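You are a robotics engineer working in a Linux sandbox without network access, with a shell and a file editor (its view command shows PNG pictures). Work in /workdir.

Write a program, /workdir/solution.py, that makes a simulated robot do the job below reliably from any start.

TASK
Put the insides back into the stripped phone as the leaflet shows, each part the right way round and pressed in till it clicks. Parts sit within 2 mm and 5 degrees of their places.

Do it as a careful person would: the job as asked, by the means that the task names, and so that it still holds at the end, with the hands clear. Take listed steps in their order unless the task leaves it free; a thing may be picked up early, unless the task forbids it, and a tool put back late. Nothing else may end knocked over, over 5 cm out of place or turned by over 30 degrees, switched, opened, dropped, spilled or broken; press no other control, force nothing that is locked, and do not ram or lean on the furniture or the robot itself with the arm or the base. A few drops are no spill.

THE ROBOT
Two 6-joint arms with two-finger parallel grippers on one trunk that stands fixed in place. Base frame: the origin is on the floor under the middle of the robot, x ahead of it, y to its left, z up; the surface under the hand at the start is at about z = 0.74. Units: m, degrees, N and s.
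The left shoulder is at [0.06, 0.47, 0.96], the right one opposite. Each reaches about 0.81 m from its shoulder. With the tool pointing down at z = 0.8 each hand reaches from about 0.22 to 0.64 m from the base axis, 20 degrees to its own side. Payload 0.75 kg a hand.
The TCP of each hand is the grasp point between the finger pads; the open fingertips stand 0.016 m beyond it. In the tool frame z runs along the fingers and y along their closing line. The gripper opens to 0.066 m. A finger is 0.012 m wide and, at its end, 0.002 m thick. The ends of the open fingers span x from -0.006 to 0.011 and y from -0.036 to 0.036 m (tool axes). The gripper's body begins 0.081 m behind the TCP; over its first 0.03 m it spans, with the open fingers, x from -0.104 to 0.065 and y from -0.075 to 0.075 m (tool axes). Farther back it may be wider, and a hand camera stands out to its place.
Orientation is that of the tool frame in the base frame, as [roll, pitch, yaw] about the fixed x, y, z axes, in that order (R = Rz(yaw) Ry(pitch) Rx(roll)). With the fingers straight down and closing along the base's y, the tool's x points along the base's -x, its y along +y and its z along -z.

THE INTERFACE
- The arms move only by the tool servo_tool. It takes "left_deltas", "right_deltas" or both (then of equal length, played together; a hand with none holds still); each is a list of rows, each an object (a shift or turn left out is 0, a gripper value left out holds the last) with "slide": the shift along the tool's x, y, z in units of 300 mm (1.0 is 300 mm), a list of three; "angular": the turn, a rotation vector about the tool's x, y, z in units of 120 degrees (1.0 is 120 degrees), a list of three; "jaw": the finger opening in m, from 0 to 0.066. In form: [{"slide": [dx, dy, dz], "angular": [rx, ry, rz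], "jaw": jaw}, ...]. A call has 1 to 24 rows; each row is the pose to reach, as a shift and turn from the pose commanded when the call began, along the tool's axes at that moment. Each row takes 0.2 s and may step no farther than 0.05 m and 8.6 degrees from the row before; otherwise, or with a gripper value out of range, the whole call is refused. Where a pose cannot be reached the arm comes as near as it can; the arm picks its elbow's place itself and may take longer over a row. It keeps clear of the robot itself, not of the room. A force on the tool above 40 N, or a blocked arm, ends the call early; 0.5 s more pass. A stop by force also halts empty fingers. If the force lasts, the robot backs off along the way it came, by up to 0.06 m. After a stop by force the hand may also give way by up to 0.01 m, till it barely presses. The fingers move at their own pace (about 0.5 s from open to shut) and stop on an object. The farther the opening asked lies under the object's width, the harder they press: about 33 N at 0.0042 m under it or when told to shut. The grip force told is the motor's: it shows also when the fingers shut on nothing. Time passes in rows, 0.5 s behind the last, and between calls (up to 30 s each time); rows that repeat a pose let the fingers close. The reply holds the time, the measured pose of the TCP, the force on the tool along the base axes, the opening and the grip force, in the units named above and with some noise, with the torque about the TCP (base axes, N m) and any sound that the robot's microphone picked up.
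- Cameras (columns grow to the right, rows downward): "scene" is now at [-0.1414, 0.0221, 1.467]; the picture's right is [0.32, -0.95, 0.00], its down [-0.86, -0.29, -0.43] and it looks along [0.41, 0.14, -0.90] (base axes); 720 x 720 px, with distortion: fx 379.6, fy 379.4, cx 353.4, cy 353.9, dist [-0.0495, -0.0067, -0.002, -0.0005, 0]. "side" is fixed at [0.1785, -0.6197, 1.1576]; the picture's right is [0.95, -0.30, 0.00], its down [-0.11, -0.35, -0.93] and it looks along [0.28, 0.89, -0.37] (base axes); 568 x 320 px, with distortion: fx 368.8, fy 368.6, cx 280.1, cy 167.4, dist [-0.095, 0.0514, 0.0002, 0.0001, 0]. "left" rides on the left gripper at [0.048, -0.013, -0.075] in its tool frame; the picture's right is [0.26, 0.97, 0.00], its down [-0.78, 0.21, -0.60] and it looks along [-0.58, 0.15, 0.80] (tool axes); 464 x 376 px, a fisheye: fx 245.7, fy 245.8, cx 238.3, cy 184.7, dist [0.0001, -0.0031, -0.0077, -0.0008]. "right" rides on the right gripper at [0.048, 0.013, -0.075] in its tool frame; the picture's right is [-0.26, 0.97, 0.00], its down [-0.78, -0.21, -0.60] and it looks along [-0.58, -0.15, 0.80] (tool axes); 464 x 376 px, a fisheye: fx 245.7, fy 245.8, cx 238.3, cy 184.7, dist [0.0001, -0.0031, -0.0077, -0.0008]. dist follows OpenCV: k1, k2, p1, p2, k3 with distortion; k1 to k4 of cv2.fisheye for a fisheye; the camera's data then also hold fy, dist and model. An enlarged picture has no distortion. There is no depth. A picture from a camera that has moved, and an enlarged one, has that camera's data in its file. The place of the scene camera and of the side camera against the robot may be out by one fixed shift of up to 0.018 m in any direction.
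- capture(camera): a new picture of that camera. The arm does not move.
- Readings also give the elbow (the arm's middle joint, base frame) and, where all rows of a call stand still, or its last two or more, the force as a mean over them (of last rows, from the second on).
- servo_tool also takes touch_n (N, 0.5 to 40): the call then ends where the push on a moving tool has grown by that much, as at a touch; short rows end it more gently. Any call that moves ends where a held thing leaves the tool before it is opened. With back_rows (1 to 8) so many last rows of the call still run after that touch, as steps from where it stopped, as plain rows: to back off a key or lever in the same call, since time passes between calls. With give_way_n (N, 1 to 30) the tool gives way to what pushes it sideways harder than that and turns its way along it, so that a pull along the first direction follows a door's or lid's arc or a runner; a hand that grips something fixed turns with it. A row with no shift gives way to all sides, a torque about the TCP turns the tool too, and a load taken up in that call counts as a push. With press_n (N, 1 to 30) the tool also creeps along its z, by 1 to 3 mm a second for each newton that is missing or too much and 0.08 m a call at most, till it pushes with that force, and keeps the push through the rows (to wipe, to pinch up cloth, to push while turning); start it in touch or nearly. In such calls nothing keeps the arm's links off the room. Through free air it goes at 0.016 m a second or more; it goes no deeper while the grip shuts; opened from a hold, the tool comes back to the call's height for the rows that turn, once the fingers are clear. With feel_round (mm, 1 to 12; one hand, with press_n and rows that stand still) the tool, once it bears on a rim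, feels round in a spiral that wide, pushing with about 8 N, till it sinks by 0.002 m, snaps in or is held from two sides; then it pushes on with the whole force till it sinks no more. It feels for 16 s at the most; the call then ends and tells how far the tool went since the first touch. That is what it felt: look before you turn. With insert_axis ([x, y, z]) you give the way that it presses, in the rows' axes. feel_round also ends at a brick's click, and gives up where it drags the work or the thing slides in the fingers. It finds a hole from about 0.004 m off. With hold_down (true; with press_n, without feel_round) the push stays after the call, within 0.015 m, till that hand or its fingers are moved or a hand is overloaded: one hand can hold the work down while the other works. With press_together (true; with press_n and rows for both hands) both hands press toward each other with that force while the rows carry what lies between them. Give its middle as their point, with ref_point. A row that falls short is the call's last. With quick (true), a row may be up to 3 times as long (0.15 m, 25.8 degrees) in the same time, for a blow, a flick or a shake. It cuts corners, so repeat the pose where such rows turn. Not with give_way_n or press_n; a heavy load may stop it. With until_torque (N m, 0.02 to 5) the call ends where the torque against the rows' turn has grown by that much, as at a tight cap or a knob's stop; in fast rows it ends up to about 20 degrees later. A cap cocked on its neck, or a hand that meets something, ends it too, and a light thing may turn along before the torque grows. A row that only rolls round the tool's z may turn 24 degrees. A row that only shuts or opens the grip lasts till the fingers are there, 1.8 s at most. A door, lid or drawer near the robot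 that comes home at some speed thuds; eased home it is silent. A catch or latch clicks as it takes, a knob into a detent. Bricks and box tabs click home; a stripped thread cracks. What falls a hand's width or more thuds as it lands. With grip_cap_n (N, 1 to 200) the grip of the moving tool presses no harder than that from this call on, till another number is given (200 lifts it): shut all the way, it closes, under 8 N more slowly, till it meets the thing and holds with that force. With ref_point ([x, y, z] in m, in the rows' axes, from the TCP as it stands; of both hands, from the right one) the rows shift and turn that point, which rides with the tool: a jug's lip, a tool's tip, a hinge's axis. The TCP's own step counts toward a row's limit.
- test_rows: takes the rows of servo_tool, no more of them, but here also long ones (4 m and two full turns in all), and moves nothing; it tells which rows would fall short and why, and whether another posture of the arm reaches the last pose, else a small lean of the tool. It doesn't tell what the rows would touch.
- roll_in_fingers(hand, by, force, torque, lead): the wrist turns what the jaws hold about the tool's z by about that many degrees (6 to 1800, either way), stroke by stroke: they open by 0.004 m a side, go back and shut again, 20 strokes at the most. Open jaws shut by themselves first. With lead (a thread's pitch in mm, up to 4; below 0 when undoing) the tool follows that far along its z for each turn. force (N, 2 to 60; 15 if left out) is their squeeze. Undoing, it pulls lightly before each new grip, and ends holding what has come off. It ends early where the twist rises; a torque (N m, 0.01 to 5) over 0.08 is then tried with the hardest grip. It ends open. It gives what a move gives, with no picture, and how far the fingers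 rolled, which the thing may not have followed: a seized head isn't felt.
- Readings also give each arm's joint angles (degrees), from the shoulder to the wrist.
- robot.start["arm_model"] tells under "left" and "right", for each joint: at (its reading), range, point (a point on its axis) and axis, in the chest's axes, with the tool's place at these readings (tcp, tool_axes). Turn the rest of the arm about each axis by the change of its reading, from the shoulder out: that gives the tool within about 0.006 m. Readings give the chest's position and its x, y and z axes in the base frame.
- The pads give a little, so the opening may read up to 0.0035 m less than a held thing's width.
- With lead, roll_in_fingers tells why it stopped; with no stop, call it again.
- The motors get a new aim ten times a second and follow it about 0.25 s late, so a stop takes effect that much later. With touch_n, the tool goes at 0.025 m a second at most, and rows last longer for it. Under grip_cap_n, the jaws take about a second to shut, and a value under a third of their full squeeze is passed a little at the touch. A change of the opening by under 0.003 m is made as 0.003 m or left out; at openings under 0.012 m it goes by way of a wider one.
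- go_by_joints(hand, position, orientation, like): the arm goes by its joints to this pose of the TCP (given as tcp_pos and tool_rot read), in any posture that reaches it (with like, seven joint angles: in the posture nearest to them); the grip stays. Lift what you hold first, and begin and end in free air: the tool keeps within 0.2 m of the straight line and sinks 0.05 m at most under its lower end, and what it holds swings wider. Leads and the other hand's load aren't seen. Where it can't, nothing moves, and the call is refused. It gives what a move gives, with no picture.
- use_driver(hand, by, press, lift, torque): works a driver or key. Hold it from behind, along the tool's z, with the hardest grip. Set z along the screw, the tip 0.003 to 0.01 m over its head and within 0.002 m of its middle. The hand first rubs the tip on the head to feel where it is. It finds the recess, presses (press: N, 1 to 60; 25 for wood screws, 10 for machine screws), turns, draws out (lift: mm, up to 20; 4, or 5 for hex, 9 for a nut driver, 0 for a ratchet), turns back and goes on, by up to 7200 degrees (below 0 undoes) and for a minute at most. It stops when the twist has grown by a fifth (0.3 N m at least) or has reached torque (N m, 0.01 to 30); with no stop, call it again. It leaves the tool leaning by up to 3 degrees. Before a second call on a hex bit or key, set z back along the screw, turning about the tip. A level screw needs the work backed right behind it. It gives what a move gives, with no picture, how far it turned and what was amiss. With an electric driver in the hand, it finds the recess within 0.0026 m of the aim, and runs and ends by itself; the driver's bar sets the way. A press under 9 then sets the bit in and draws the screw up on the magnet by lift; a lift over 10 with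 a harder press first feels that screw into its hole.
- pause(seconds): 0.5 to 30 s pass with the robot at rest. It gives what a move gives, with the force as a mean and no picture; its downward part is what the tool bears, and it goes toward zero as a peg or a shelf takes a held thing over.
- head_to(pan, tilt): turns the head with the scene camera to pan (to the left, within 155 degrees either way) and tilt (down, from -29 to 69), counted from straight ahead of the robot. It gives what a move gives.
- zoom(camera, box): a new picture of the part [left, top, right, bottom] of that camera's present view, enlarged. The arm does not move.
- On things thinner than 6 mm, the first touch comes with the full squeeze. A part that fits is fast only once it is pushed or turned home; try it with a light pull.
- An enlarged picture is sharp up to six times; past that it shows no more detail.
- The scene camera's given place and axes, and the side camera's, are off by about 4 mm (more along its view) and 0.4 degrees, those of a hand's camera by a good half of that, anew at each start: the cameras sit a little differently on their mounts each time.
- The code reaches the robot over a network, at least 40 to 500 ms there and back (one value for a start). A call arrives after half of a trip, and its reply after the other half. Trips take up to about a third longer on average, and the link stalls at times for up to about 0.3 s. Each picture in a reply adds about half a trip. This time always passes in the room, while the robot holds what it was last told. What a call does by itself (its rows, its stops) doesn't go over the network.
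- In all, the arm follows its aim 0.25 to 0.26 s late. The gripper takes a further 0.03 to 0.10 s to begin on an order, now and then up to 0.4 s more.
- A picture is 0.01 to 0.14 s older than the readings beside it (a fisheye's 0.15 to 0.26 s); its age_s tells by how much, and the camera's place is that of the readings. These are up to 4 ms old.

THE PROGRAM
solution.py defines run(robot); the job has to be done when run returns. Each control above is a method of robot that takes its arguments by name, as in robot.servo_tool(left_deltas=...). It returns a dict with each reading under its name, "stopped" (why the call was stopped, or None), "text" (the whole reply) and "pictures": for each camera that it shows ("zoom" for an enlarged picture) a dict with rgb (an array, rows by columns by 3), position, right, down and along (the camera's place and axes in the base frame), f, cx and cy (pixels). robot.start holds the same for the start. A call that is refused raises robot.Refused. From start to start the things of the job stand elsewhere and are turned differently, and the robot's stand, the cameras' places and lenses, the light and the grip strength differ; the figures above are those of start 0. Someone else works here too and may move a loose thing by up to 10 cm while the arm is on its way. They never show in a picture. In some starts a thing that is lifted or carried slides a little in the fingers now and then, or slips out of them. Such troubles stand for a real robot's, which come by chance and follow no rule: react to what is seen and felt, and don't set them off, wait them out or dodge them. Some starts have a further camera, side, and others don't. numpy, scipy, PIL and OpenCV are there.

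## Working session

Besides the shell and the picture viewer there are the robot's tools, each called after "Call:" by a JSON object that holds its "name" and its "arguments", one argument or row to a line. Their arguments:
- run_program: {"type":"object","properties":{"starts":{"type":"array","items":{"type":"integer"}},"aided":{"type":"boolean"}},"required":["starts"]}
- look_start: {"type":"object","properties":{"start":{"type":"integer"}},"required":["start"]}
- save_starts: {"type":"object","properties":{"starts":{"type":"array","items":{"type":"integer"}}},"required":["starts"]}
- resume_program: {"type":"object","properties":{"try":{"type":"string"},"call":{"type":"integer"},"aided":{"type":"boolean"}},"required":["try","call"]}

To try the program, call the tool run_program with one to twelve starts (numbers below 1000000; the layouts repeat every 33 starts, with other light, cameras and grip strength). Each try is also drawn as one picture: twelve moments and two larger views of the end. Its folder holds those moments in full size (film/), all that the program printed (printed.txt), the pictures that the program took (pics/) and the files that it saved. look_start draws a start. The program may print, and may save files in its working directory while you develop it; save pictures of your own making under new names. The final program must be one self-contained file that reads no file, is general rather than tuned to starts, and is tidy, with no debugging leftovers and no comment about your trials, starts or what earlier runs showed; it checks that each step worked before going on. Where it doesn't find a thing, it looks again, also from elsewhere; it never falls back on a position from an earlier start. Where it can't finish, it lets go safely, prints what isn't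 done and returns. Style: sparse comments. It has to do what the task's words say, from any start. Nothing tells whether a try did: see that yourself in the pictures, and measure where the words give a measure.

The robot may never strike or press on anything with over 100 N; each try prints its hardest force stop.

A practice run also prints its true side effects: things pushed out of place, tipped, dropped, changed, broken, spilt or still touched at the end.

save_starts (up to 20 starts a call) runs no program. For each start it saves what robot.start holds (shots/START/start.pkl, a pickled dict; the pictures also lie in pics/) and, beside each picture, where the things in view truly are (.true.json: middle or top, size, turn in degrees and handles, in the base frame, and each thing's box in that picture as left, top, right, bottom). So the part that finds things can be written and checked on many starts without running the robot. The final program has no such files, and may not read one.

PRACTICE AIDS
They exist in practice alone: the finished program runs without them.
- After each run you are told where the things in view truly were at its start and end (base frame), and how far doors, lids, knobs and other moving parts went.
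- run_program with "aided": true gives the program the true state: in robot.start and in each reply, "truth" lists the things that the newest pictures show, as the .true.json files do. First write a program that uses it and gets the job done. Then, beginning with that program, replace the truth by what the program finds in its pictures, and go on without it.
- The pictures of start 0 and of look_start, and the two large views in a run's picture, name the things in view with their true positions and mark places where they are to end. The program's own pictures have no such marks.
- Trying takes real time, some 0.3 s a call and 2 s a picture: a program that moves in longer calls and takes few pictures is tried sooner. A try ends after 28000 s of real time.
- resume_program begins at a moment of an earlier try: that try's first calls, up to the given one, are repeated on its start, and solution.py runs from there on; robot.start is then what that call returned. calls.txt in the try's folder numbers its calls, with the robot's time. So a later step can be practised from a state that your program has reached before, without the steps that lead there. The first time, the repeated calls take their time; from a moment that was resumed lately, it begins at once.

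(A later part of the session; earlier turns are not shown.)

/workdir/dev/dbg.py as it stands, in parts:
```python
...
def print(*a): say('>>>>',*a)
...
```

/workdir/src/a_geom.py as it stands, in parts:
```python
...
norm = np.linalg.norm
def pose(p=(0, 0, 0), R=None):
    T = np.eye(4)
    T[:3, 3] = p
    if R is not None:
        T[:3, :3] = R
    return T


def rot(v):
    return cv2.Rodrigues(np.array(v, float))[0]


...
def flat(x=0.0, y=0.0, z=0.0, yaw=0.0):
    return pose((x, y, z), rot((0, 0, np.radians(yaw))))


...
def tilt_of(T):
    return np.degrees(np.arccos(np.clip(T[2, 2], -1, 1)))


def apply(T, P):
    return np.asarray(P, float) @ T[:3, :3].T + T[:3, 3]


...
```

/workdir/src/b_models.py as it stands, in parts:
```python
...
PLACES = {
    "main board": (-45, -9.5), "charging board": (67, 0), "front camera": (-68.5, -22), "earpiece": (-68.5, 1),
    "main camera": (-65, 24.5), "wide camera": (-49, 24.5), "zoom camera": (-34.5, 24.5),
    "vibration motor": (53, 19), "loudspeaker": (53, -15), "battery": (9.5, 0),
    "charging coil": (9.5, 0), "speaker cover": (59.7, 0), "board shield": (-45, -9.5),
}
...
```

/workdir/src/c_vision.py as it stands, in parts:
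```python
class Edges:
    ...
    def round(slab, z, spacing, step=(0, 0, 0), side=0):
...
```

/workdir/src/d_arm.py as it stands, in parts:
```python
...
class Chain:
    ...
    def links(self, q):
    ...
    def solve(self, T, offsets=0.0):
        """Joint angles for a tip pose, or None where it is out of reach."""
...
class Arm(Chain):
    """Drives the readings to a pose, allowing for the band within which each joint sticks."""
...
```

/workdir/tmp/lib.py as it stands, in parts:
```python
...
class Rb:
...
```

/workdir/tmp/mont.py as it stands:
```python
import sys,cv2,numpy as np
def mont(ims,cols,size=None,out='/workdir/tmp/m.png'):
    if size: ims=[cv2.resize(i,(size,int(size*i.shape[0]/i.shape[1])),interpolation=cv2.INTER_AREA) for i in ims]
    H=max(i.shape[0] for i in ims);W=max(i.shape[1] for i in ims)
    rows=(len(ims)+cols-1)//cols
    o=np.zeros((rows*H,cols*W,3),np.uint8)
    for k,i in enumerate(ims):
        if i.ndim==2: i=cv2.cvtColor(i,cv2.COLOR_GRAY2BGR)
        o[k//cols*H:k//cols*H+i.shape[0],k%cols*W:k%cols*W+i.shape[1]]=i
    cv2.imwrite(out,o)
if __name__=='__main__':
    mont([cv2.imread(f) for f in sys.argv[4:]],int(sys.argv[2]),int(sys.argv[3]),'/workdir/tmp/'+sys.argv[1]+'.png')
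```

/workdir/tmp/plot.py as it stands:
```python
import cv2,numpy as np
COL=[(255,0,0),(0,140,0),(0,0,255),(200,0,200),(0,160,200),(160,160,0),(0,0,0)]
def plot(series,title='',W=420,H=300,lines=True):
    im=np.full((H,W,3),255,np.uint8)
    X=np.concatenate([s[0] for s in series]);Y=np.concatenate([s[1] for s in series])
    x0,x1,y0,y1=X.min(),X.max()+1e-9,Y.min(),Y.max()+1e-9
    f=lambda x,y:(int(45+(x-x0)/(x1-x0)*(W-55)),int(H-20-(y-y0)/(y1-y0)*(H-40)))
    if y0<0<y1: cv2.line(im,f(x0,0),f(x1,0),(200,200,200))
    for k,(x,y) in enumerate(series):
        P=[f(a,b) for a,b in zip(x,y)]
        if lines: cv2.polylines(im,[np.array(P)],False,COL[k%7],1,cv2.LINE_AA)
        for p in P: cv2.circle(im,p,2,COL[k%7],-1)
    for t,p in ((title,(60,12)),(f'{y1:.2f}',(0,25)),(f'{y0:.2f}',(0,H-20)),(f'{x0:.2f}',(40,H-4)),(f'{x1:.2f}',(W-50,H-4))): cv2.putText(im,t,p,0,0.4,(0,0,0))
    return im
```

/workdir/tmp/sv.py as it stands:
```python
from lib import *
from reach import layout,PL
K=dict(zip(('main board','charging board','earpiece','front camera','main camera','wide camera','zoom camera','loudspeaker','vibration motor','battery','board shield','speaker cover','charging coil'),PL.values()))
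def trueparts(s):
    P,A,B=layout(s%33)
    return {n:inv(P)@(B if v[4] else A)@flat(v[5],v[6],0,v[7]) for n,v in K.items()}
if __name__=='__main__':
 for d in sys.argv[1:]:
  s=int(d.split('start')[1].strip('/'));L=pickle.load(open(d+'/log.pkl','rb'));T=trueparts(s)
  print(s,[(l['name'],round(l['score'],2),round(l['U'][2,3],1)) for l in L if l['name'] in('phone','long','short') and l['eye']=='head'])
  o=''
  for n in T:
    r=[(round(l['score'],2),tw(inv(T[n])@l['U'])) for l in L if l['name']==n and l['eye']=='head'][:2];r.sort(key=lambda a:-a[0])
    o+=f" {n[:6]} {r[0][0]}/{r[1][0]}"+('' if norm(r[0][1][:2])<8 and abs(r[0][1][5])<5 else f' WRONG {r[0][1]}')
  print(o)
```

View /workdir/runs/061_start127/film.png

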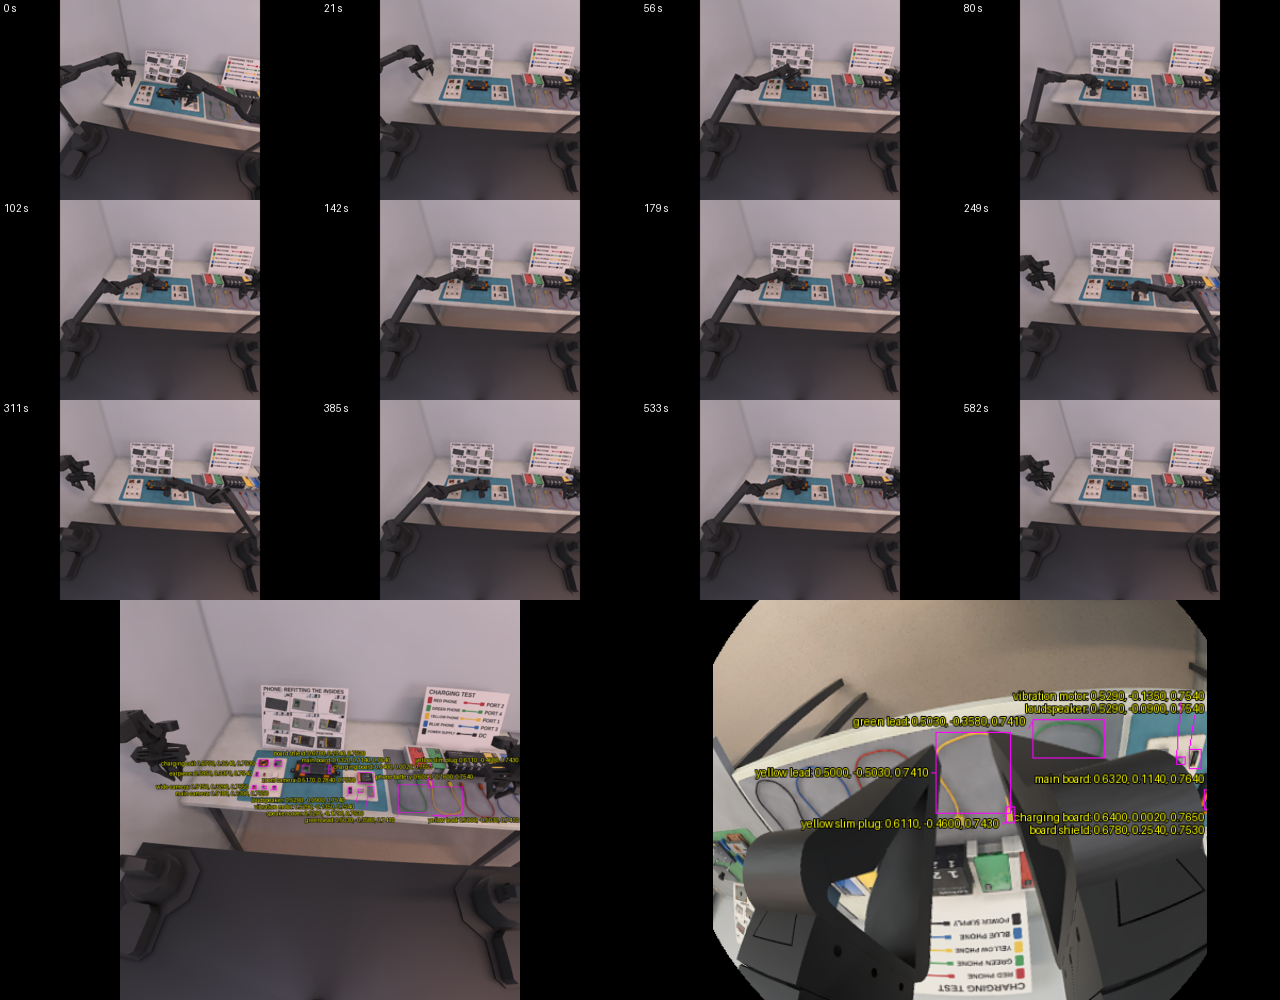

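```bash
cd /workdir && cat tmp/pl.py; cat tmp/lib.py | head -40; cat dev/rs.py dev/am.py; ls shots | wc -l; ls runs/061_start127 | grep -v '^v[0-9]'
```

```text
from sv import *
import time
def bench(s,dx=0):
    B=Bench(Rb(s));P,A,C=layout(s)
    for h in (*B.hands,B.head): h.frame=flat(dx)@P
    B.loose=trueparts(s);B.rests={RESTS[0]:flat(z=-8.3)@inv(P)@A,RESTS[1]:flat(z=-8.3)@inv(P)@C}
    B.pedestals={n:(RESTS[v[4]],inv(B.rests[RESTS[v[4]]])@B.loose[n]) for n,v in K.items()}
    return B
def ms(m): return f'{m.hand.hand[0]}{yaw_of(m.T):.0f}/{m.grasp.lean}/o{m.grasp.offset:.0f}'+f'/T{tilt_of(m.goal):.0f}'+f'={m.cost:.0f}'+(f'>[{m.goal[2,3]:.0f}]'+ms(m.then) if hasattr(m,'then') else '')
if __name__=='__main__':
 for a in sys.argv[1:]:
    s,dx=map(int,(a+':0').split(':')[:2]);B=bench(s,dx);o='';t=time.time()
    for n in PLACES:
        try:
            m=B.route(n)
            if m.cost>3 or hasattr(m,'then'): o+=f' {n[:2]}{n.split()[-1][:2]}:'+ms(m)
        except Setback: o+=f' {n}:NONE'
        del B.loose[n];B.seated[n]=seat(n)
    print(a,round(time.time()-t),o)
import pickle,glob,sys
for _f in sorted(glob.glob('/workdir/src/*.py')): exec(open(_f).read())
from mont import mont
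from plot import plot
np.set_printoptions(precision=2,suppress=True,linewidth=200)
def campic(p): return pose(np.array(p['position'])*1000,Rotation.from_matrix(np.c_[p['right'],p['down'],p['along']]).as_matrix())
def draw(v,E,T,k=1,im=None):
    if im is None: im=cv2.resize(np.ascontiguousarray(v.rgb[...,::-1]),None,fx=k,fy=k)
    s=Scan(v,E,T,.5)
    if len(s.index):
      w=s.nearest(s.shift(T)[0],.12)[1]
      for u,ww in zip(s.uv,w): cv2.circle(im,tuple((((u+.5)*k-.5)*16).astype(int)),12,(0,255,0) if ww>.2 else (0,0,255),-1,cv2.LINE_AA,4)
    return im
def tw(T): return twist(T)*[1,1,1,57.3,57.3,57.3]
class Rb:
    def __init__(s,n): s.start=pickle.load(open(f'/workdir/shots/{n}/start.pkl','rb'))
def resumed(robot,done):
    robot.start.update(AM);robot.start.update(robot.pause(seconds=.5))
    robot.start['pictures']={h:robot.capture(camera=h)['pictures'][h] for h in ('left','right','scene')}
    job=Job(robot)
    for hand in job.hands:
        hand.go(flat(z=50)@hand.place);job.park(hand)
    job.seated={n:seat(n) for n in list(PLACES)[:done]}
    job.find_phone();job.survey();job.seated=job.seated;job.last=flat()
    return job
AM={'arm_model': {'left': {'at': [19.59, -13.33, 0.01, 103.97, 0.0, 89.91, 19.51], 'range': [[-175.0, 175.0], [-104.0, 70.0], [0.0, 0.0], [2.0, 178.0], [-175.0, 175.0], [-105.0, 126.0], [-175.0, 175.0]], 'point': [[0.06, 0.47, -0.048], [0.06, 0.47, 0.0], [0.06, 0.47, 0.0], [0.0494, 0.4738, 0.3056], [0.2379, 0.4067, 0.3034], [0.3321, 0.3732, 0.3023], [0.3311, 0.3735, 0.1976]], 'axis': [[0.0, 0.0, -1.0], [0.3353, 0.9421, 0.0], [0.0, 0.0, 0.0], [0.3353, 0.9421, 0.0], [-0.942, 0.3353, 0.0112], [0.3353, 0.9421, 0.0], [0.009, -0.0032, 1.0]], 'slides': [False, False, False, False, False, False, False], 'tcp': [0.3303, 0.3738, 0.1026], 'tool_axes':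 [[-1.0, 0.0006, 0.0082], [0.0006, 1.0, 0.0032], [-0.0082, 0.0032, -1.0]]}, 'right': {'at': [66.37, 52.81, 0.0, 23.69, 0.06, 104.44, 66.23], 'range': [[-175.0, 175.0], [-104.0, 70.0], [0.0, 0.0], [2.0, 178.0], [-175.0, 175.0], [-105.0, 126.0], [-175.0, 175.0]], 'point': [[0.06, -0.47, -0.0481], [0.06, -0.47, 0.0], [0.06, -0.47, 0.0], [0.1702, -0.2181, 0.1339], [0.2482, -0.0399, 0.1806], [0.2871, 0.0492, 0.204], [0.2864, 0.0477, 0.0992]], 'axis': [[0.0, 0.0, 1.0], [-0.9162, 0.4008, 0.0], [0.0, 0.0, 0.0], [-0.9162, 0.4008, 0.0], [0.3897, 0.8908, 0.2335], [-0.9163, 0.4006, 0.0009], [-0.0074, -0.0146, -0.9999]], 'slides': [False, False, False, False, False, False, False], 'tcp': [0.2857, 0.0463, 0.0043], 'tool_axes': [[-1.0, -0.0018, 0.0066], [-0.0019, 0.9999, -0.0145], [-0.0066, -0.0146, -0.9999]]}}, 'chest position': [-0.0, 0.0001, 0.9602], 'chest axes': [[1.0, 0.0, 0.0], [0.0, 1.0, 0.0], [0.0, 0.0, 1.0]]}
33
calls.txt
cmd.pkl
film
film.png
log.pkl
pics
printed.txt
say.txt
solution.py
```

Call:
{"name": "save_starts", "arguments": {
  "starts": [115,127,49,61,94,148,160,181,193,214,226]
}}

```text
shots/115: start.pkl, pics/000_scene.true.json, pics/000_right.true.json, pics/000_left.true.json, pics/000_side.true.json
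shots/127: start.pkl, pics/000_scene.true.json, pics/000_right.true.json, pics/000_left.true.json, pics/000_side.true.json
shots/49: start.pkl, pics/000_scene.true.json, pics/000_right.true.json, pics/000_left.true.json, pics/000_side.true.json
shots/61: start.pkl, pics/000_scene.true.json, pics/000_right.true.json, pics/000_left.true.json, pics/000_side.true.json
shots/94: start.pkl, pics/000_scene.true.json, pics/000_right.true.json, pics/000_left.true.json, pics/000_side.true.json
shots/148: start.pkl, pics/000_scene.true.json, pics/000_right.true.json, pics/000_left.true.json, pics/000_side.true.json
shots/160: start.pkl, pics/000_scene.true.json, pics/000_right.true.json, pics/000_left.true.json, pics/000_side.true.json
shots/181: start.pkl, pics/000_scene.true.json, pics/000_right.true.json, pics/000_left.true.json, pics/000_side.true.json
shots/193: start.pkl, pics/000_scene.true.json, pics/000_right.true.json, pics/000_left.true.json, pics/000_side.true.json
shots/214: start.pkl, pics/000_scene.true.json, pics/000_right.true.json, pics/000_left.true.json, pics/000_side.true.json
shots/226: start.pkl, pics/000_scene.true.json, pics/000_right.true.json, pics/000_left.true.json, pics/000_side.true.json
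```

```bash
cd /workdir/tmp && cat > rch.py <<'EOF'
from lib import *
import json,os
def phone(s):
    for t in json.load(open(f'/workdir/shots/{s}/pics/000_scene.true.json')) if 0 else load(s):
        if 'frame' in t['name']: return t
def load(s):
    out=[]
    for f in glob.glob(f'/workdir/shots/{s}/pics/*.true.json'):
        j=json.load(open(f)); out+= j if isinstance(j,list) else j.get('things',[])
    return out
if __name__=='__main__':
  rows=[]
  for s in sorted(map(int,os.listdir('/workdir/shots'))):
    t=phone(s)
    if not t: print(s,'none');continue
    st=Rb(s).start
    P=flat(*(1000*np.array(t['middle'])),t.get('turn',t.get('turn_deg',0)))
    sh=[Arm(Rb(s),h).shoulder for h in ('left','right')]
    d={n:min(norm((apply(P,(*PLACES[n],0))-x)[:2]) for x in sh) for n in PLACES}
    n=max(d,key=d.get)
    rows.append((d[n],s,s%33,n,P[:3,3].round(),sh[0].round(),st['arm_model']['left']['range'][1]))
  for r in sorted(rows,key=lambda r:-r[0])[:int(sys.argv[1])]: print(round(r[0]),*r[1:])
EOF
head -c 600 ../shots/127/pics/000_scene.true.json; echo; python3 rch.py 20
```

```text
{"time_s": 0.0, "things": [{"name": "main board", "centre": [0.598, 0.251, 0.754], "size": [0.034, 0.046, 0.004], "yaw": -88.0, "tilt": 0, "foot_top_z": [0.752, 0.755], "box": [311, 331, 327, 345]}, {"name": "charging board", "centre": [0.609, -0.086, 0.754], "size": [0.011, 0.054, 0.004], "yaw": -90.0, "tilt": 0, "foot_top_z": [0.752, 0.755], "box": [447, 351, 453, 362]}, {"name": "earpiece", "centre": [0.595, 0.337, 0.754], "size": [0.009, 0.022, 0.004], "yaw": -88.0, "tilt": 0, "foot_top_z": [0.752, 0.756]}, {"name": "front camera", "centre": [0.596, 0.301, 0.754], "size": [0.009, 0.016, 0.Traceback (most recent call last):
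  File "/workdir/tmp/rch.py", line 17, in <module>
    P=flat(*(1000*np.array(t['middle'])),t.get('turn',t.get('turn_deg',0)))
                           ~^^^^^^^^^^
KeyError: 'middle'
```

```bash
cd /workdir/tmp && sed -i "s/t\['middle'\]/t['centre']/;s/t.get('turn',t.get('turn_deg',0))/t['yaw']/" rch.py && python3 rch.py 24
```

```text
28 none
752 127 28 vibration motor [641.  69. 763.] [ 60. 470. 960.] [-104.0, 70.0]
736 115 16 vibration motor [620.  68. 757.] [ 60. 470. 960.] [-104.0, 70.0]
736 16 16 vibration motor [620.  68. 760.] [ 60. 470. 960.] [-104.0, 70.0]
702 27 27 vibration motor [604. 106. 759.] [ 60. 470. 960.] [-104.0, 70.0]
679 32 32 vibration motor [550.  74. 760.] [ 60. 470. 960.] [-104.0, 70.0]
672 25 25 vibration motor [532.  61. 768.] [ 60. 470. 960.] [-104.0, 70.0]
666 11 11 vibration motor [536.  77. 757.] [ 60. 470. 960.] [-104.0, 70.0]
662 1 1 battery [531.  13. 772.] [ 60. 470. 960.] [-104.0, 70.0]
660 148 16 vibration motor [520.  68. 762.] [ 60. 470. 960.] [-104.0, 70.0]
654 19 19 vibration motor [508.  65. 767.] [ 60. 470. 960.] [-104.0, 70.0]
652 7 7 vibration motor [564. 135. 762.] [ 60. 470. 960.] [-104.0, 70.0]
652 30 30 vibration motor [562. 133. 760.] [ 60. 470. 960.] [-104.0, 70.0]
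640 10 10 vibration motor [494.  69. 762.] [ 60. 470. 960.] [-104.0, 70.0]
637 24 24 vibration motor [513.  98. 774.] [ 60. 470. 960.] [-104.0, 70.0]
636 12 12 vibration motor [532. 121. 762.] [ 60. 470. 960.] [-104.0, 70.0]
633 18 18 vibration motor [486.  72. 757.] [ 60. 470. 960.] [-104.0, 70.0]
633 3 3 vibration motor [511. 100. 761.] [ 60. 470. 960.] [-104.0, 70.0]
623 14 14 vibration motor [480.  78. 761.] [ 60. 470. 960.] [-104.0, 70.0]
616 21 21 vibration motor [503. 118. 765.] [ 60. 470. 960.] [-104.0, 70.0]
599 6 6 vibration motor [430.  66. 770.] [ 60. 470. 960.] [-104.0, 70.0]
599 20 20 vibration motor [444.  81. 771.] [ 60. 470. 960.] [-104.0, 70.0]
595 13 13 vibration motor [480. 119. 766.] [ 60. 470. 960.] [-104.0, 70.0]
591 31 31 vibration motor [439.  27. 766.] [ 60. 470. 960.] [-104.0, 70.0]
583 2 2 vibration motor [465. 126. 765.] [ 60. 470. 960.] [-104.0, 70.0]
```

```bash
cd /workdir/tmp && python3 rch.py 60 | awk '$3==16||$3==28' | cut -c1-60; python3 - <<'EOF'
import sys;sys.argv=['x']
from rch import *
for s in (28,): print([(t['name'],t['centre']) for t in load(s)][:4])
EOF
ls -d /workdir/runs/*start16* /workdir/runs/*start82*; grep -h 'PICK' /workdir/runs/052_start82/say.txt | cut -c1-100 | head -20
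```

```text
752 127 28 vibration motor [641.  69. 763.] [ 60. 470. 960.]
736 115 16 vibration motor [620.  68. 757.] [ 60. 470. 960.]
736 16 16 vibration motor [620.  68. 760.] [ 60. 470. 960.] 
660 148 16 vibration motor [520.  68. 762.] [ 60. 470. 960.]
566 193 28 vibration motor [442. 123. 769.] [ 60. 470. 960.]
566 61 28 vibration motor [442. 123. 756.] [ 60. 470. 960.] 
566 160 28 vibration motor [442. 123. 775.] [ 60. 470. 960.]
566 94 28 vibration motor [442. 123. 775.] [ 60. 470. 960.] 
566 226 28 vibration motor [442. 123. 773.] [ 60. 470. 960.]
554 181 16 vibration motor [419. 118. 768.] [ 60. 470. 960.]
554 214 16 vibration motor [419. 118. 773.] [ 60. 470. 960.]
554 49 16 vibration motor [419. 118. 769.] [ 60. 470. 960.] 
[('main board', [0.399, 0.305, 0.761]), ('charging board', [0.41, -0.033, 0.761]), ('earpiece', [0.396, 0.39, 0.762]), ('front camera', [0.397, 0.354, 0.762])]
/workdir/runs/024_start16
/workdir/runs/052_start82
## PICK main board l yaw90 lean10 sk0 ti0 off0 h-0.4 gap10  cost0.0 to [-45. -10.   6.] call 10 real
## PICK charging board l yaw180 lean20 sk0 ti0 off0 h-0.5 gap10  cost0.4 to [67.  0.  6.] call 122 r
## PICK front camera l yaw0 lean10 sk0 ti0 off0 h1.0 gap10  cost0.0 to [-68. -22.   6.] call 241 rea
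## PICK earpiece l yaw0 lean10 sk0 ti0 off0 h2.1 gap10  cost0.0 to [-68.   1.   6.] call 349 real 22
## PICK main camera l yaw0 lean10 sk0 ti0 off0 h2.7 gap10  cost0.0 to [-65.  24.   6.] call 424 real
## PICK wide camera l yaw0 lean10 sk0 ti0 off0 h2.7 gap10  cost0.0 to [-49.  24.   6.] call 501 real
## PICK zoom camera l yaw0 lean10 sk0 ti0 off0 h2.7 gap10  cost0.0 to [-34.  24.   6.] call 588 real
## PICK vibration motor l yaw90 lean5 sk0 ti0 off0 h0.8 gap10  cost0.7 to [53. 19.  6.] call 673 rea
## PICK vibration motor l yaw180 lean10 sk0 ti0 off0 h0.8 gap10  cost1.0 to [53. 19.  6.] call 770 r
## PICK loudspeaker l yaw270 lean10 sk0 ti0 off0 h1.0 gap10  cost0.0 to [ 53. -15.   6.] call 903 re
## PICK battery l yaw180 lean30 sk0 ti0 off13 h0.3 gap8  cost2.5 to [10.  0.  6.] call 1010 real 568
## PICK charging coil l yaw0 lean10 sk0 ti0 off0 h-1.7 gap10  cost0.0 to [10.  0. 10.] call 1135 rea
## PICK speaker cover l yaw180 lean20 sk0 ti0 off3 h-1.7 gap10  cost0.5 to [60.  0. 10.] call 1219 r
## PICK board shield l yaw270 lean10 sk0 ti0 off0 h-1.7 gap10  cost0.0 to [-45. -10.  10.] call 1327
```

```bash
cd /workdir/tmp && cat > rch2.py <<'EOF'
from lib import *
for s in (127,115):
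    C=pickle.load(open(f'/workdir/runs/061_start{s}/cmd.pkl','rb'))
    for h in ('left','right'):
        A=Arm(Rb(s),h);Q=np.array([c[-1] for c in C if c[0]==h and len(c)==9]);Aim=np.array([c[3] for c in C if c[0]==h and len(c)==9])
        T=[A.links(q)[0] for q in Q];d=np.array([norm((t[:3,3]-A.shoulder)[:2]) if t[2,3]<785 else 0 for t in T]);k=d.argmax()
        print(s,h,d[k].round(),T[k][:3,3],round(tilt_of(T[k])),np.degrees(Q[k]),np.degrees(Aim[k]),'max q1',np.degrees(Q[:,1].max()))
A=Arm(Rb(127),'left');print(A.length,A.wrist,A.point)
for z in (760,770,790):
  for lean in (0,20,40,50,60,70,80,90):
    best=0
    for r in range(450,830,1):
        T=pose((60+r,470,z),rot((0,-np.radians(lean),0)))@flat(yaw=180)
        q=A.solve(T)
        if q is None: q=A.solve(T@flat(yaw=180))
        if q is not None: best,bq=r,q
    print(z,lean,best,np.degrees(bq))
EOF
python3 rch2.py
```

```text
127 left 734.0 [621.66  -2.36 772.93] 46 [  43.94   67.28   42.39  -27.38   28.29 -114.1 ] [  44.15   66.96   42.51  -27.18   28.74 -114.21] max q1 67.85836853273288
127 right 731.0 [629.69 -11.72 770.24] 46 [  42.02   66.33   44.57  -23.42   26.09 -103.54] [  41.84   64.96   44.26  -22.96   25.85 -104.16] max q1 66.38104453772046
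115 left 732.0 [642.38  26.05 766.94] 46 [  40.19   66.5    45.31  -22.69   24.07 -108.6 ] [  40.33   65.72   44.39  -22.89   23.91 -108.27] max q1 68.1772966455854
115 right 720.0 [598.87   6.71 778.42] 45 [  46.68   64.23   46.93  -34.13   31.01 -106.42] [  46.81   61.61   46.17  -33.96   31.07 -106.6 ] max q1 64.88568759615002
605.7586244891538 [  4.04   0.02 215.72] [[  60.05  469.99  911.9 ]
 [  60.05  469.99  959.9 ]
 [ 145.44  439.69 1252.  ]
 [ 330.54  374.07 1214.7 ]
 [ 423.13  341.16 1196.  ]
 [ 421.83  341.56 1091.3 ]]
760 0 596 [-0.01 69.57 26.76  0.   83.72 -0.05]
760 20 668 [-0.01 69.27 29.61  0.   61.17 -0.05]
760 40 726 [-0.01 69.44 36.36  0.01 34.26 -0.06]
760 50 745 [-0.01 69.65 41.18  0.01 19.23 -0.06]
760 60 753 [-0.01 69.47 47.9   0.08  2.67 -0.13]
760 70 0 [-0.01 69.47 47.9   0.08  2.67 -0.13]
760 80 0 [-0.01 69.47 47.9   0.08  2.67 -0.13]
760 90 0 [-0.01 69.47 47.9   0.08  2.67 -0.13]
770 0 597 [-0.01 69.61 24.75  0.   85.69 -0.05]
770 20 670 [-0.01 69.68 26.85  0.   63.52 -0.05]
770 40 729 [-0.01 69.6  34.04  0.01 36.41 -0.05]
770 50 748 [-0.01 69.42 39.61  0.01 21.02 -0.06]
770 60 758 [-0.01 69.49 45.73  0.05  4.82 -0.1 ]
770 70 0 [-0.01 69.49 45.73  0.05  4.82 -0.1 ]
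770 80 0 [-0.01 69.49 45.73  0.05  4.82 -0.1 ]
770 90 0 [-0.01 69.49 45.73  0.05  4.82 -0.1 ]
790 0 596 [-0.01 67.86 24.44  0.   87.75 -0.05]
790 20 671 [-0.01 69.14 24.1   0.   66.81 -0.05]
790 40 733 [-0.01 69.52 30.3   0.01 40.23 -0.05]
790 50 754 [-0.01 69.36 35.73  0.01 24.96 -0.06]
790 60 767 [-0.01 69.65 41.25  0.03  9.15 -0.07]
790 70 0 [-0.01 69.65 41.25  0.03  9.15 -0.07]
790 80 0 [-0.01 69.65 41.25  0.03  9.15 -0.07]
790 90 0 [-0.01 69.65 41.25  0.03  9.15 -0.07]
```

Call:
{"name": "save_starts", "arguments": {
  "starts": [1000,1001,1002,1003,1004,1005,1006,1007,1008,1009,1010,1011,1012,1013,1014,1015,1016,1017,1018,1019]
}}

```text
shots/1000: start.pkl, pics/000_scene.true.json, pics/000_right.true.json, pics/000_left.true.json, pics/000_side.true.json
shots/1001: start.pkl, pics/000_scene.true.json, pics/000_right.true.json, pics/000_left.true.json, pics/000_side.true.json
shots/1002: start.pkl, pics/000_scene.true.json, pics/000_right.true.json, pics/000_left.true.json, pics/000_side.true.json
shots/1003: start.pkl, pics/000_scene.true.json, pics/000_right.true.json, pics/000_left.true.json, pics/000_side.true.json
shots/1004: start.pkl, pics/000_scene.true.json, pics/000_right.true.json, pics/000_left.true.json, pics/000_side.true.json
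shots/1005: start.pkl, pics/000_scene.true.json, pics/000_right.true.json, pics/000_left.true.json, pics/000_side.true.json
shots/1006: start.pkl, pics/000_scene.true.json, pics/000_right.true.json, pics/000_left.true.json, pics/000_side.true.json
shots/1007: start.pkl, pics/000_scene.true.json, pics/000_right.true.json, pics/000_left.true.json, pics/000_side.true.json
shots/1008: start.pkl, pics/000_scene.true.json, pics/000_right.true.json, pics/000_left.true.json, pics/000_side.true.json
shots/1009: start.pkl, pics/000_scene.true.json, pics/000_right.true.json, pics/000_left.true.json, pics/000_side.true.json
shots/1010: start.pkl, pics/000_scene.true.json, pics/000_right.true.json, pics/000_left.true.json, pics/000_side.true.json
shots/1011: start.pkl, pics/000_scene.true.json, pics/000_right.true.json, pics/000_left.true.json, pics/000_side.true.json
shots/1012: start.pkl, pics/000_scene.true.json, pics/000_right.true.json, pics/000_left.true.json, pics/000_side.true.json
shots/1013: start.pkl, pics/000_scene.true.json, pics/000_right.true.json, pics/000_left.true.json, pics/000_side.true.json
shots/1014: start.pkl, pics/000_scene.true.json, pics/000_right.true.json, pics/000_left.true.json, pics/000_side.true.json
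shots/1015: start.pkl, pics/000_scene.true.json, pics/000_right.true.json, pics/000_left.true.json, pics/000_side.true.json
shots/1016: start.pkl, pics/000_scene.true.json, pics/000_right.true.json, pics/000_left.true.json, pics/000_side.true.json
shots/1017: start.pkl, pics/000_scene.true.json, pics/000_right.true.json, pics/000_left.true.json, pics/000_side.true.json
shots/1018: start.pkl, pics/000_scene.true.json, pics/000_right.true.json, pics/000_left.true.json, pics/000_side.true.json
shots/1019: start.pkl, pics/000_scene.true.json, pics/000_right.true.json, pics/000_left.true.json, pics/000_side.true.json
```

Call:
{"name": "save_starts", "arguments": {
  "starts": [1020,1021,1022,1023,1024,1025,1026,1027,1028,1029,1030,1031,1032,1033,1034,1035,1036,1037,1038,1039]
}}

```text
shots/1020: start.pkl, pics/000_scene.true.json, pics/000_right.true.json, pics/000_left.true.json, pics/000_side.true.json
shots/1021: start.pkl, pics/000_scene.true.json, pics/000_right.true.json, pics/000_left.true.json, pics/000_side.true.json
shots/1022: start.pkl, pics/000_scene.true.json, pics/000_right.true.json, pics/000_left.true.json, pics/000_side.true.json
shots/1023: start.pkl, pics/000_scene.true.json, pics/000_right.true.json, pics/000_left.true.json, pics/000_side.true.json
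shots/1024: start.pkl, pics/000_scene.true.json, pics/000_right.true.json, pics/000_left.true.json, pics/000_side.true.json
shots/1025: start.pkl, pics/000_scene.true.json, pics/000_right.true.json, pics/000_left.true.json, pics/000_side.true.json
shots/1026: start.pkl, pics/000_scene.true.json, pics/000_right.true.json, pics/000_left.true.json, pics/000_side.true.json
shots/1027: start.pkl, pics/000_scene.true.json, pics/000_right.true.json, pics/000_left.true.json, pics/000_side.true.json
shots/1028: start.pkl, pics/000_scene.true.json, pics/000_right.true.json, pics/000_left.true.json, pics/000_side.true.json
shots/1029: start.pkl, pics/000_scene.true.json, pics/000_right.true.json, pics/000_left.true.json, pics/000_side.true.json
shots/1030: start.pkl, pics/000_scene.true.json, pics/000_right.true.json, pics/000_left.true.json, pics/000_side.true.json
shots/1031: start.pkl, pics/000_scene.true.json, pics/000_right.true.json, pics/000_left.true.json, pics/000_side.true.json
shots/1032: start.pkl, pics/000_scene.true.json, pics/000_right.true.json, pics/000_left.true.json, pics/000_side.true.json
shots/1033: start.pkl, pics/000_scene.true.json, pics/000_right.true.json, pics/000_left.true.json, pics/000_side.true.json
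shots/1034: start.pkl, pics/000_scene.true.json, pics/000_right.true.json, pics/000_left.true.json, pics/000_side.true.json
shots/1035: start.pkl, pics/000_scene.true.json, pics/000_right.true.json, pics/000_left.true.json, pics/000_side.true.json
shots/1036: start.pkl, pics/000_scene.true.json, pics/000_right.true.json, pics/000_left.true.json, pics/000_side.true.json
shots/1037: start.pkl, pics/000_scene.true.json, pics/000_right.true.json, pics/000_left.true.json, pics/000_side.true.json
shots/1038: start.pkl, pics/000_scene.true.json, pics/000_right.true.json, pics/000_left.true.json, pics/000_side.true.json
shots/1039: start.pkl, pics/000_scene.true.json, pics/000_right.true.json, pics/000_left.true.json, pics/000_side.true.json
```

Call:
{"name": "save_starts", "arguments": {
  "starts": [1040,1041,1042,1043,1044,1045,1046,1047,1048,1049,1050,1051,1052,1053,1054,1055]
}}

```text
shots/1040: start.pkl, pics/000_scene.true.json, pics/000_right.true.json, pics/000_left.true.json, pics/000_side.true.json
shots/1041: start.pkl, pics/000_scene.true.json, pics/000_right.true.json, pics/000_left.true.json, pics/000_side.true.json
shots/1042: start.pkl, pics/000_scene.true.json, pics/000_right.true.json, pics/000_left.true.json, pics/000_side.true.json
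shots/1043: start.pkl, pics/000_scene.true.json, pics/000_right.true.json, pics/000_left.true.json, pics/000_side.true.json
shots/1044: start.pkl, pics/000_scene.true.json, pics/000_right.true.json, pics/000_left.true.json, pics/000_side.true.json
shots/1045: start.pkl, pics/000_scene.true.json, pics/000_right.true.json, pics/000_left.true.json, pics/000_side.true.json
shots/1046: start.pkl, pics/000_scene.true.json, pics/000_right.true.json, pics/000_left.true.json, pics/000_side.true.json
shots/1047: start.pkl, pics/000_scene.true.json, pics/000_right.true.json, pics/000_left.true.json, pics/000_side.true.json
shots/1048: start.pkl, pics/000_scene.true.json, pics/000_right.true.json, pics/000_left.true.json, pics/000_side.true.json
shots/1049: start.pkl, pics/000_scene.true.json, pics/000_right.true.json, pics/000_left.true.json, pics/000_side.true.json
shots/1050: start.pkl, pics/000_scene.true.json, pics/000_right.true.json, pics/000_left.true.json, pics/000_side.true.json
shots/1051: start.pkl, pics/000_scene.true.json, pics/000_right.true.json, pics/000_left.true.json, pics/000_side.true.json
shots/1052: start.pkl, pics/000_scene.true.json, pics/000_right.true.json, pics/000_left.true.json, pics/000_side.true.json
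shots/1053: start.pkl, pics/000_scene.true.json, pics/000_right.true.json, pics/000_left.true.json, pics/000_side.true.json
shots/1054: start.pkl, pics/000_scene.true.json, pics/000_right.true.json, pics/000_left.true.json, pics/000_side.true.json
shots/1055: start.pkl, pics/000_scene.true.json, pics/000_right.true.json, pics/000_left.true.json, pics/000_side.true.json
```

```bash
cd /workdir/tmp && python3 rch.py 200 > rch.txt; grep -c . rch.txt; grep none rch.txt; grep -v none rch.txt | cut -c1-45 | head -16; cat /workdir/sl.sh; cd ..; ./sl.sh 061_start115 66 137 | cut -c1-110; ./sl.sh 061_start115 285 342 | cut -c1-110 | grep -v ' h '
```

```text
100
28 none
1019 none
1053 none
752 127 28 vibration motor [641.  69. 763.] [
736 115 16 vibration motor [620.  68. 757.] [
736 1039 16 vibration motor [620.  68. 758.] 
736 16 16 vibration motor [620.  68. 760.] [ 
715 1046 23 vibration motor [611.  92. 759.] 
702 27 27 vibration motor [604. 106. 759.] [ 
702 1050 27 vibration motor [604. 106. 759.] 
686 1012 22 vibration motor [603. 133. 761.] 
679 32 32 vibration motor [550.  74. 760.] [ 
672 25 25 vibration motor [532.  61. 768.] [ 
672 1048 25 vibration motor [532.  61. 756.] 
672 1015 25 vibration motor [532.  61. 772.] 
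666 11 11 vibration motor [536.  77. 757.] [ 
662 1 1 battery [531.  13. 772.] [ 60. 470. 9
662 1024 1 battery [531.  13. 774.] [ 60. 470
660 148 16 vibration motor [520.  68. 762.] [
#!/bin/sh
# sl.sh RUN A B : lines of say.txt
sed -n "$2,$3p" /workdir/runs/$1/say.txt | grep -v ' h ' | sed 's/  */ /g;s/\[ /[/g;s/ \]/]/g;s/; the comm.*//' | cut -c1-130
## PICK charging board r yaw270 lean40 sk0 ti20 off21 h-1.0 gap10 cost9.6 to [67. 0. 6.] roll0 call 173 real 1
 calib [-41. 12.82 91.75]
 v43 r short r66 s0.94 [-4.35 -17.77 -7.27 1.81 -1.09 3.44]
 v44 r phone r20 s0.87 [0.89 2.69 0.38 0.7 -0.1 0.16]
 v45 r phone r12 s0.82 [1.27 0.82 -0.42 0.37 -0.32 -0.4]
 v46 r short r16 s0.71 [0.01 -0.74 0.62 0.34 -0.02 -0.61]
 v47 r chargi r12 s0.83 [0.57 -2.96 -0.14 0.25 0.02 -0.08]
 v48 r chargi r4 s0.80 [-0.2 0.25 -0.39 0.31 -0.05 0.]
 v49 r chargi r2 s0.80 [-0.02 0.06 -0.01 -0.28 -0.07 0.02]
 v50 r chargi r2 s0.80 [0.13 -0.08 0. 0.33 -0.05 -0.09]
 grip 10.0 18.3
 held [0.76 0.3 0.03 0.42 -0.47 -0.35] call 251
 v51 r phone r9 s0.76 [-0. 0.32 0.08 0.12 -0.12 -0.18]
 v52 r chargi r2 s0.76 [-1.01 1.58 0.05 0.93 1.17 0.07]
 v53 r frame r2 s0.84 [0.52 -0.13 0.01 0.24 -0.02 -0.04]
 v55 r chargi r2 s0.77 [-0.04 0.03 0.01 0.06 0.57 0.08]
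 v56 r frame r2 s0.84 [-0.05 0.15 -0.05 0.01 0.08 0.01]
 == released [0.12 -0.31 -1.5 0. 0. -0.] call 285
 PRESS
 v58 l phone r10 s0.80 [0.48 0.74 0.03 -0.12 -0.05 0.05]
 v59 l frame r2 s0.91 [-0.11 -0.39 0.1 0.18 0.11 0.08]
 v61 l chargi r4 s0.65 [0.02 0.44 -0. 0.03 0.34 -0.21]
 F [-0.2 -1.4 4.4] at [0.08 -0.95 1.28]
 F [-0.5 1.3 2.5] at [-0.49 -0.4 1.57]
 F [-1. 1.1 8.6] at [-1.32 0.97 0.4]
 F [1.9 0.2 12.2] at [-4.47 2.89 -0.35]
 F [0. 1.2 12.8] at [-4.9 2.82 -0.57]
 F [1.2 1.5 17.1] at [-5.24 2.63 -0.97]
 F [-0.6 2.4 19.8] at [-5.21 2.67 -1.05]
 F [3.3 -0.7 23.2] at [-5.3 2.68 -1.21]
 F [1.9 -0.3 24.7] at [-5.86 2.44 -1.83]
 F [2.3 -1.2 23.4] at [-6.05 2.38 -1.97]
 F [1.9 0.3 27.3] at [-6.17 2.27 -2.2]
 F [5.1 -3. 35.4] at [-6.15 2.27 -2.31]
 F [-0.9 3.1 5.1] at [-5.33 2.42 -1.18]
 v62 l frame r2 s0.82 [0.17 0.1 0.12 0.01 -0.04 0.03]
 v64 l chargi r4 s0.10 [0.52 -0.45 0. 0.03 -0.08 0.23]
 v65 l chargi r6 s0.20 [-5.51 -6.86 -0.98 0.09 -0.91 -1.69]
 v66 l chargi r35 s0.79 [-6.61 -12.4 0.61 -1.46 0.23 -2.67]
>>>> charging board: it lies beside its seat
## PICK charging board l yaw270 lean50 sk6 ti13 off10 h0.6 gap2 G cost36.2 to [67. 0. 6.] roll0 call 356 real 
 v67 l phone r7 s0.87 [0.59 -0.16 -0.19 0.06 0.22 0.18]
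 v68 l chargi r12 s0.81 [-0.29 -0.19 0.7 -0.29 -0.13 -0.71]
 v69 l chargi r4 s0.76 [0.2 0.68 -2.13 -0.24 -0.16 0.02]
 v70 l chargi r2 s0.69 [0.02 0.08 -0.01 -0.12 0.12 -0.1]
 feel [59.54 -21.35 8.32]
 v71 l chargi r2 s0.66 [-0.3 -0.26 -0.01 -0.11 0.07 -0.04]
 grip 10.4 16.5
 held [-0.65 -0.39 1.65 0.24 0.48 -0.21] call 389
 v72 l phone r7 s0.92 [0.34 -0.17 -0.32 0.03 0.22 0.14]
 v73 l chargi r2 s0.69 [0.57 -0.21 -0. -1.66 -0.1 -0.3]
 v74 l frame r2 s0.95 [0.05 -0.58 0.15 0.08 -0.22 -0.06]
 settle 48 [0.52 -0.29 -0.06 -0.03 0.22 -0.22]
 v76 l chargi r2 s0.69 [-0.06 0.02 -0.01 -0.16 -0.12 0.2]
 v77 l frame r2 s0.94 [-0.04 0.12 0.1 -0. -0.01 -0.03]
 v79 l chargi r2 s0.70 [0. -0.01 -0.01 0.05 -0.06 -0.02]
 v80 l frame r2 s0.95 [-0.14 -0.11 -0.07 -0. -0. 0.02]
 == released [-0.14 0.22 -1.5 0. 0. -0.04] call 479
 PRESS
 v82 l phone r7 s0.78 [-0.01 0.24 -0.25 0.07 0. 0.04]
 v83 l frame r2 s0.87 [0.15 -0.55 0.37 0.1 0.01 0.07]
 v85 l chargi r4 s0.66 [0.02 -0.36 -0. 0.05 0.31 -0.]
 F [0.5 -1.1 0.3] at [-0.38 0.29 2.35]
 F [1.8 -2.1 -0.9] at [-0.75 -0.15 1.79]
 F [2.2 -2.6 7.] at [0.24 0.22 1.06]
 F [1. -1.7 7.5] at [-0.29 0.39 0.9]
 !! call 510 t 512.1 ['heard: snap'] 0.0
 F [1.1 -1.8 9.8] at [-0.72 -0.11 -0.07]
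 F [-1.6 1.7 4.7] at [-0.63 -0.33 0.16]
 v86 l frame r2 s0.91 [-0.19 0.28 -0.07 0.03 -0.1 0.]
 v88 l chargi r4 s0.77 [0.2 0.16 -0. -0.07 0.29 -0.04]
## PICK front camera l yaw270 lean15 sk0 ti0 off2 h1.5 gap10 cost0.4 to [-68. -22. 6.] roll0 call 524 real 505
## PICK vibration motor l yaw270 lean40 sk0 ti25 off3 h0.3 gap10 G cost8.6 to [53. 19. 6.] roll0 call 1096 rea
 v204 l phone r9 s0.74 [-0.18 -0.55 -0.04 0.01 -0.14 -0.1]
 v205 l vibrat r12 s0.00 [0. 0. 0. 0. -0. 0.]
 v206 l vibrat r6 s0.00 [0. 0. 0. 0. -0. 0.]
 v207 l vibrat r35 s0.05 [-2.79 -35.14 13.06 0.01 -0.1 -0.67]
 v208 l vibrat r10 s0.00 [9.23 -6.94 13.03 0.89 0.12 -164.23]
 v208 l vibrat r10 s0.00 [8.69 -0.94 -0.36 0.01 0.05 -87.91]
 v208 l vibrat r10 s0.00 [10. -2.02 -0.01 -0. 0. -91.68]
 v208 l vibrat r10 s0.00 [8.28 4.18 12.55 0.05 0.02 11.34]
 v208 l vibrat r10 s0.00 [3.37 -3.3 11.56 0.05 -0.01 -167.52]
 v208 l vibrat r10 s0.00 [8.43 -7.53 -10.58 0.05 0.05 148.94]
 v208 l vibrat r10 s0.00 [12.84 10.25 -9.88 0.04 0.03 -45.8]
 v208 l vibrat r10 s0.00 [11.43 4.44 10.87 -1.09 -0.43 9.43]
>>>> vibration motor: it isn't where it was
 v212 l phone r8 s0.85 [-0.75 -0.27 -0.64 -0.03 -0.34 -0.14]
 v213 l vibrat r35 s0.08 [-29.71 -27.75 13.54 -0.58 -0.6 90.36]
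 v213 l vi-bac r35 s0.14 [-30.16 -27.66 13.5 -0.58 -0.59 90.37]
 v213 l vi-sid r35 s0.15 [-7.23 -34.94 -0.34 1.41 0.87 89.05]
 v214 l phone r8 s0.81 [0.41 0.6 -0.47 0.05 0.04 0.04]
 v215 l vibrat r25 s0.83 [1.02 5.94 -15.38 -6.73 -16.19 0.94]
 v216 l vibrat r3 s0.87 [-1.05 0.85 6.05 7.12 16.3 0.81]
## PICK vibration motor l yaw270 lean40 sk0 ti25 off3 h0.3 gap10 G cost9.7 to [53. 19. 6.] roll0 call 1146 rea
 v217 l phone r8 s0.69 [0.02 0.18 -0.17 0.05 -0.09 0.03]
 v218 l vibrat r12 s0.84 [0.09 -0.28 -0.04 0.2 -0.35 0.]
 v219 l vibrat r4 s0.87 [-0.1 0.09 0.3 -0.12 0.29 0.03]
 v220 l vibrat r2 s0.88 [0.03 -0.04 0.01 0.13 0.13 0.03]
 feel [-47.23 -166.64 -15.35]
 settle 48 [-0.09 0.47 -1.27 -0.03 0.01 1.41]
 v221 l vibrat r2 s0.87 [-0.16 0.3 0.02 0.14 0.08 0.01]
 grip 12.2 11.9
 held [-0.26 0.76 -1.26 0.11 0.1 1.42] call 1220
 v222 l phone r7 s0.73 [0.03 -0.46 -0.05 0.23 0.13 -0.06]
 v223 l vibrat r2 s0.77 [0.26 -0.79 -0. 0.14 0.27 -0.33]
 v224 l frame r2 s0.88 [-0.41 -0.29 0.22 0.11 0. 0.06]
 v226 l vibrat r2 s0.81 [-0.02 -0.01 0.01 -0.16 0.19 -0.09]
 v227 l frame r2 s0.89 [0.23 0.06 -0.15 -0.04 0.03 0.02]
 == released [-0.12 0.04 -1.5 0. 0. -0.05] call 1274
 PRESS
>>>> vibration motor: no hand can press it
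 PRESS
>>>> vibration motor: no hand can press it
## PICK vibration motor l yaw270 lean40 sk25 ti0 off6 h4.3 gap2 G cost71.7 to [53. 19. 6.] roll0 call 1274 rea
```

```bash
cd /workdir/tmp && cat sv.py | head -30; cat lay.py | head -30
```

```text
from lib import *
from reach import layout,PL
K=dict(zip(('main board','charging board','earpiece','front camera','main camera','wide camera','zoom camera','loudspeaker','vibration motor','battery','board shield','speaker cover','charging coil'),PL.values()))
def trueparts(s):
    P,A,B=layout(s%33)
    return {n:inv(P)@(B if v[4] else A)@flat(v[5],v[6],0,v[7]) for n,v in K.items()}
if __name__=='__main__':
 for d in sys.argv[1:]:
  s=int(d.split('start')[1].strip('/'));L=pickle.load(open(d+'/log.pkl','rb'));T=trueparts(s)
  print(s,[(l['name'],round(l['score'],2),round(l['U'][2,3],1)) for l in L if l['name'] in('phone','long','short') and l['eye']=='head'])
  o=''
  for n in T:
    r=[(round(l['score'],2),tw(inv(T[n])@l['U'])) for l in L if l['name']==n and l['eye']=='head'][:2];r.sort(key=lambda a:-a[0])
    o+=f" {n[:6]} {r[0][0]}/{r[1][0]}"+('' if norm(r[0][1][:2])<8 and abs(r[0][1][5])<5 else f' WRONG {r[0][1]}')
  print(o)
import json,glob,pickle,numpy as np
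def truth(s):
    t={}
    for f in glob.glob(f'/workdir/shots/{s}/pics/*.true.json'):
        for th in json.load(open(f))['things']:
            if th['name'] not in t or 'size' in th: t[th['name']]=th
    return t
if __name__=='__main__':
  rel={}
  for s in range(33):
    t=truth(s)
    d=pickle.load(open(f'shots/{s}/start.pkl','rb'))
    o=f'{s:2d} '
    for n in ['stripped phone frame','long parts rest','short parts rest']:
        th=t.get(n)
        o+=f" {th['centre']} {th.get('yaw')}" if th else ' none'
    print(o,len(t),d['left_tcp_pos'],d['right_tcp_pos'],d['head pan, tilt'],'side' in d['pictures'],[n for n in t if 'size' not in t[n]])
    for n,th in t.items():
        if 'size' not in th: print('    ',th)
        if 'rest' in n or 'frame' in n or 'yaw' not in th or sum('rest' in k for k in t)<2: continue
        r=min([t[k] for k in t if 'rest' in k],key=lambda r:np.hypot(*(np.array(r['centre'])-th['centre'])[:2]))
        a=np.radians(r['yaw']);R=np.array([[np.cos(a),-np.sin(a)],[np.sin(a),np.cos(a)]])
        rel.setdefault(n,[]).append([*(R.T@(np.array(th['centre'])-r['centre'])[:2]*1000),th['yaw']-r['yaw'],(th['foot_top_z'][1]-th['foot_top_z'][0])*1000,(th['foot_top_z'][0]-r['foot_top_z'][0])*1000])
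  for n,v in rel.items(): print(n,len(v),np.mean(v,0).round(2),np.std(v,0).round(2))
```

```bash
cd /workdir/tmp && cat > rch3.py <<'EOF'
from lib import *
C=pickle.load(open(f'/workdir/runs/061_start115/cmd.pkl','rb'))
A=Arm(Rb(115),'left')
k=0
for i,c in enumerate(C):
    if c[0]=='left' and len(c)==9 and not c[4].any() and np.degrees(c[1][1])>60 and 230<i<290:
        print(i,'aim',np.degrees(c[3]),'q',np.degrees(c[-1]),A.links(c[-1])[0][:3,3])
EOF
python3 rch3.py
```

```text
236 aim [ 40.99  59.    56.75 -37.33  11.59 -97.76] q [ 41.02  60.61  57.28 -37.81  11.51 -97.31] [628.25  14.07 788.28]
246 aim [ 47.89  63.5   46.81 -46.86  38.3  -97.42] q [ 47.92  65.2   47.19 -47.1   38.31 -97.2 ] [602.03  19.18 771.38]
251 aim [ 48.3   65.73  43.79 -46.48  40.69 -98.87] q [ 48.35  67.42  44.21 -46.22  40.8  -99.  ] [600.26  19.02 761.41]
254 aim [  48.19   65.78   43.33  -45.46   40.78 -100.03] q [ 48.22  67.43  43.75 -45.7   40.77 -99.6 ] [601.73  18.18 763.62]
266 aim [ 46.47  64.92  46.89 -50.14  30.9  -84.26] q [ 46.52  66.52  47.28 -49.89  30.9  -84.38] [615.23  11.42 766.38]
281 aim [ 47.26  65.62  46.23 -54.86  32.52 -78.95] q [ 47.28  67.35  46.57 -54.63  32.56 -79.32] [615.6   11.71 766.23]
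287 aim [ 47.28  65.62  45.99 -54.64  32.82 -78.88] q [ 47.3   67.32  46.33 -54.51  32.81 -79.11] [616.05  11.44 768.04]
```

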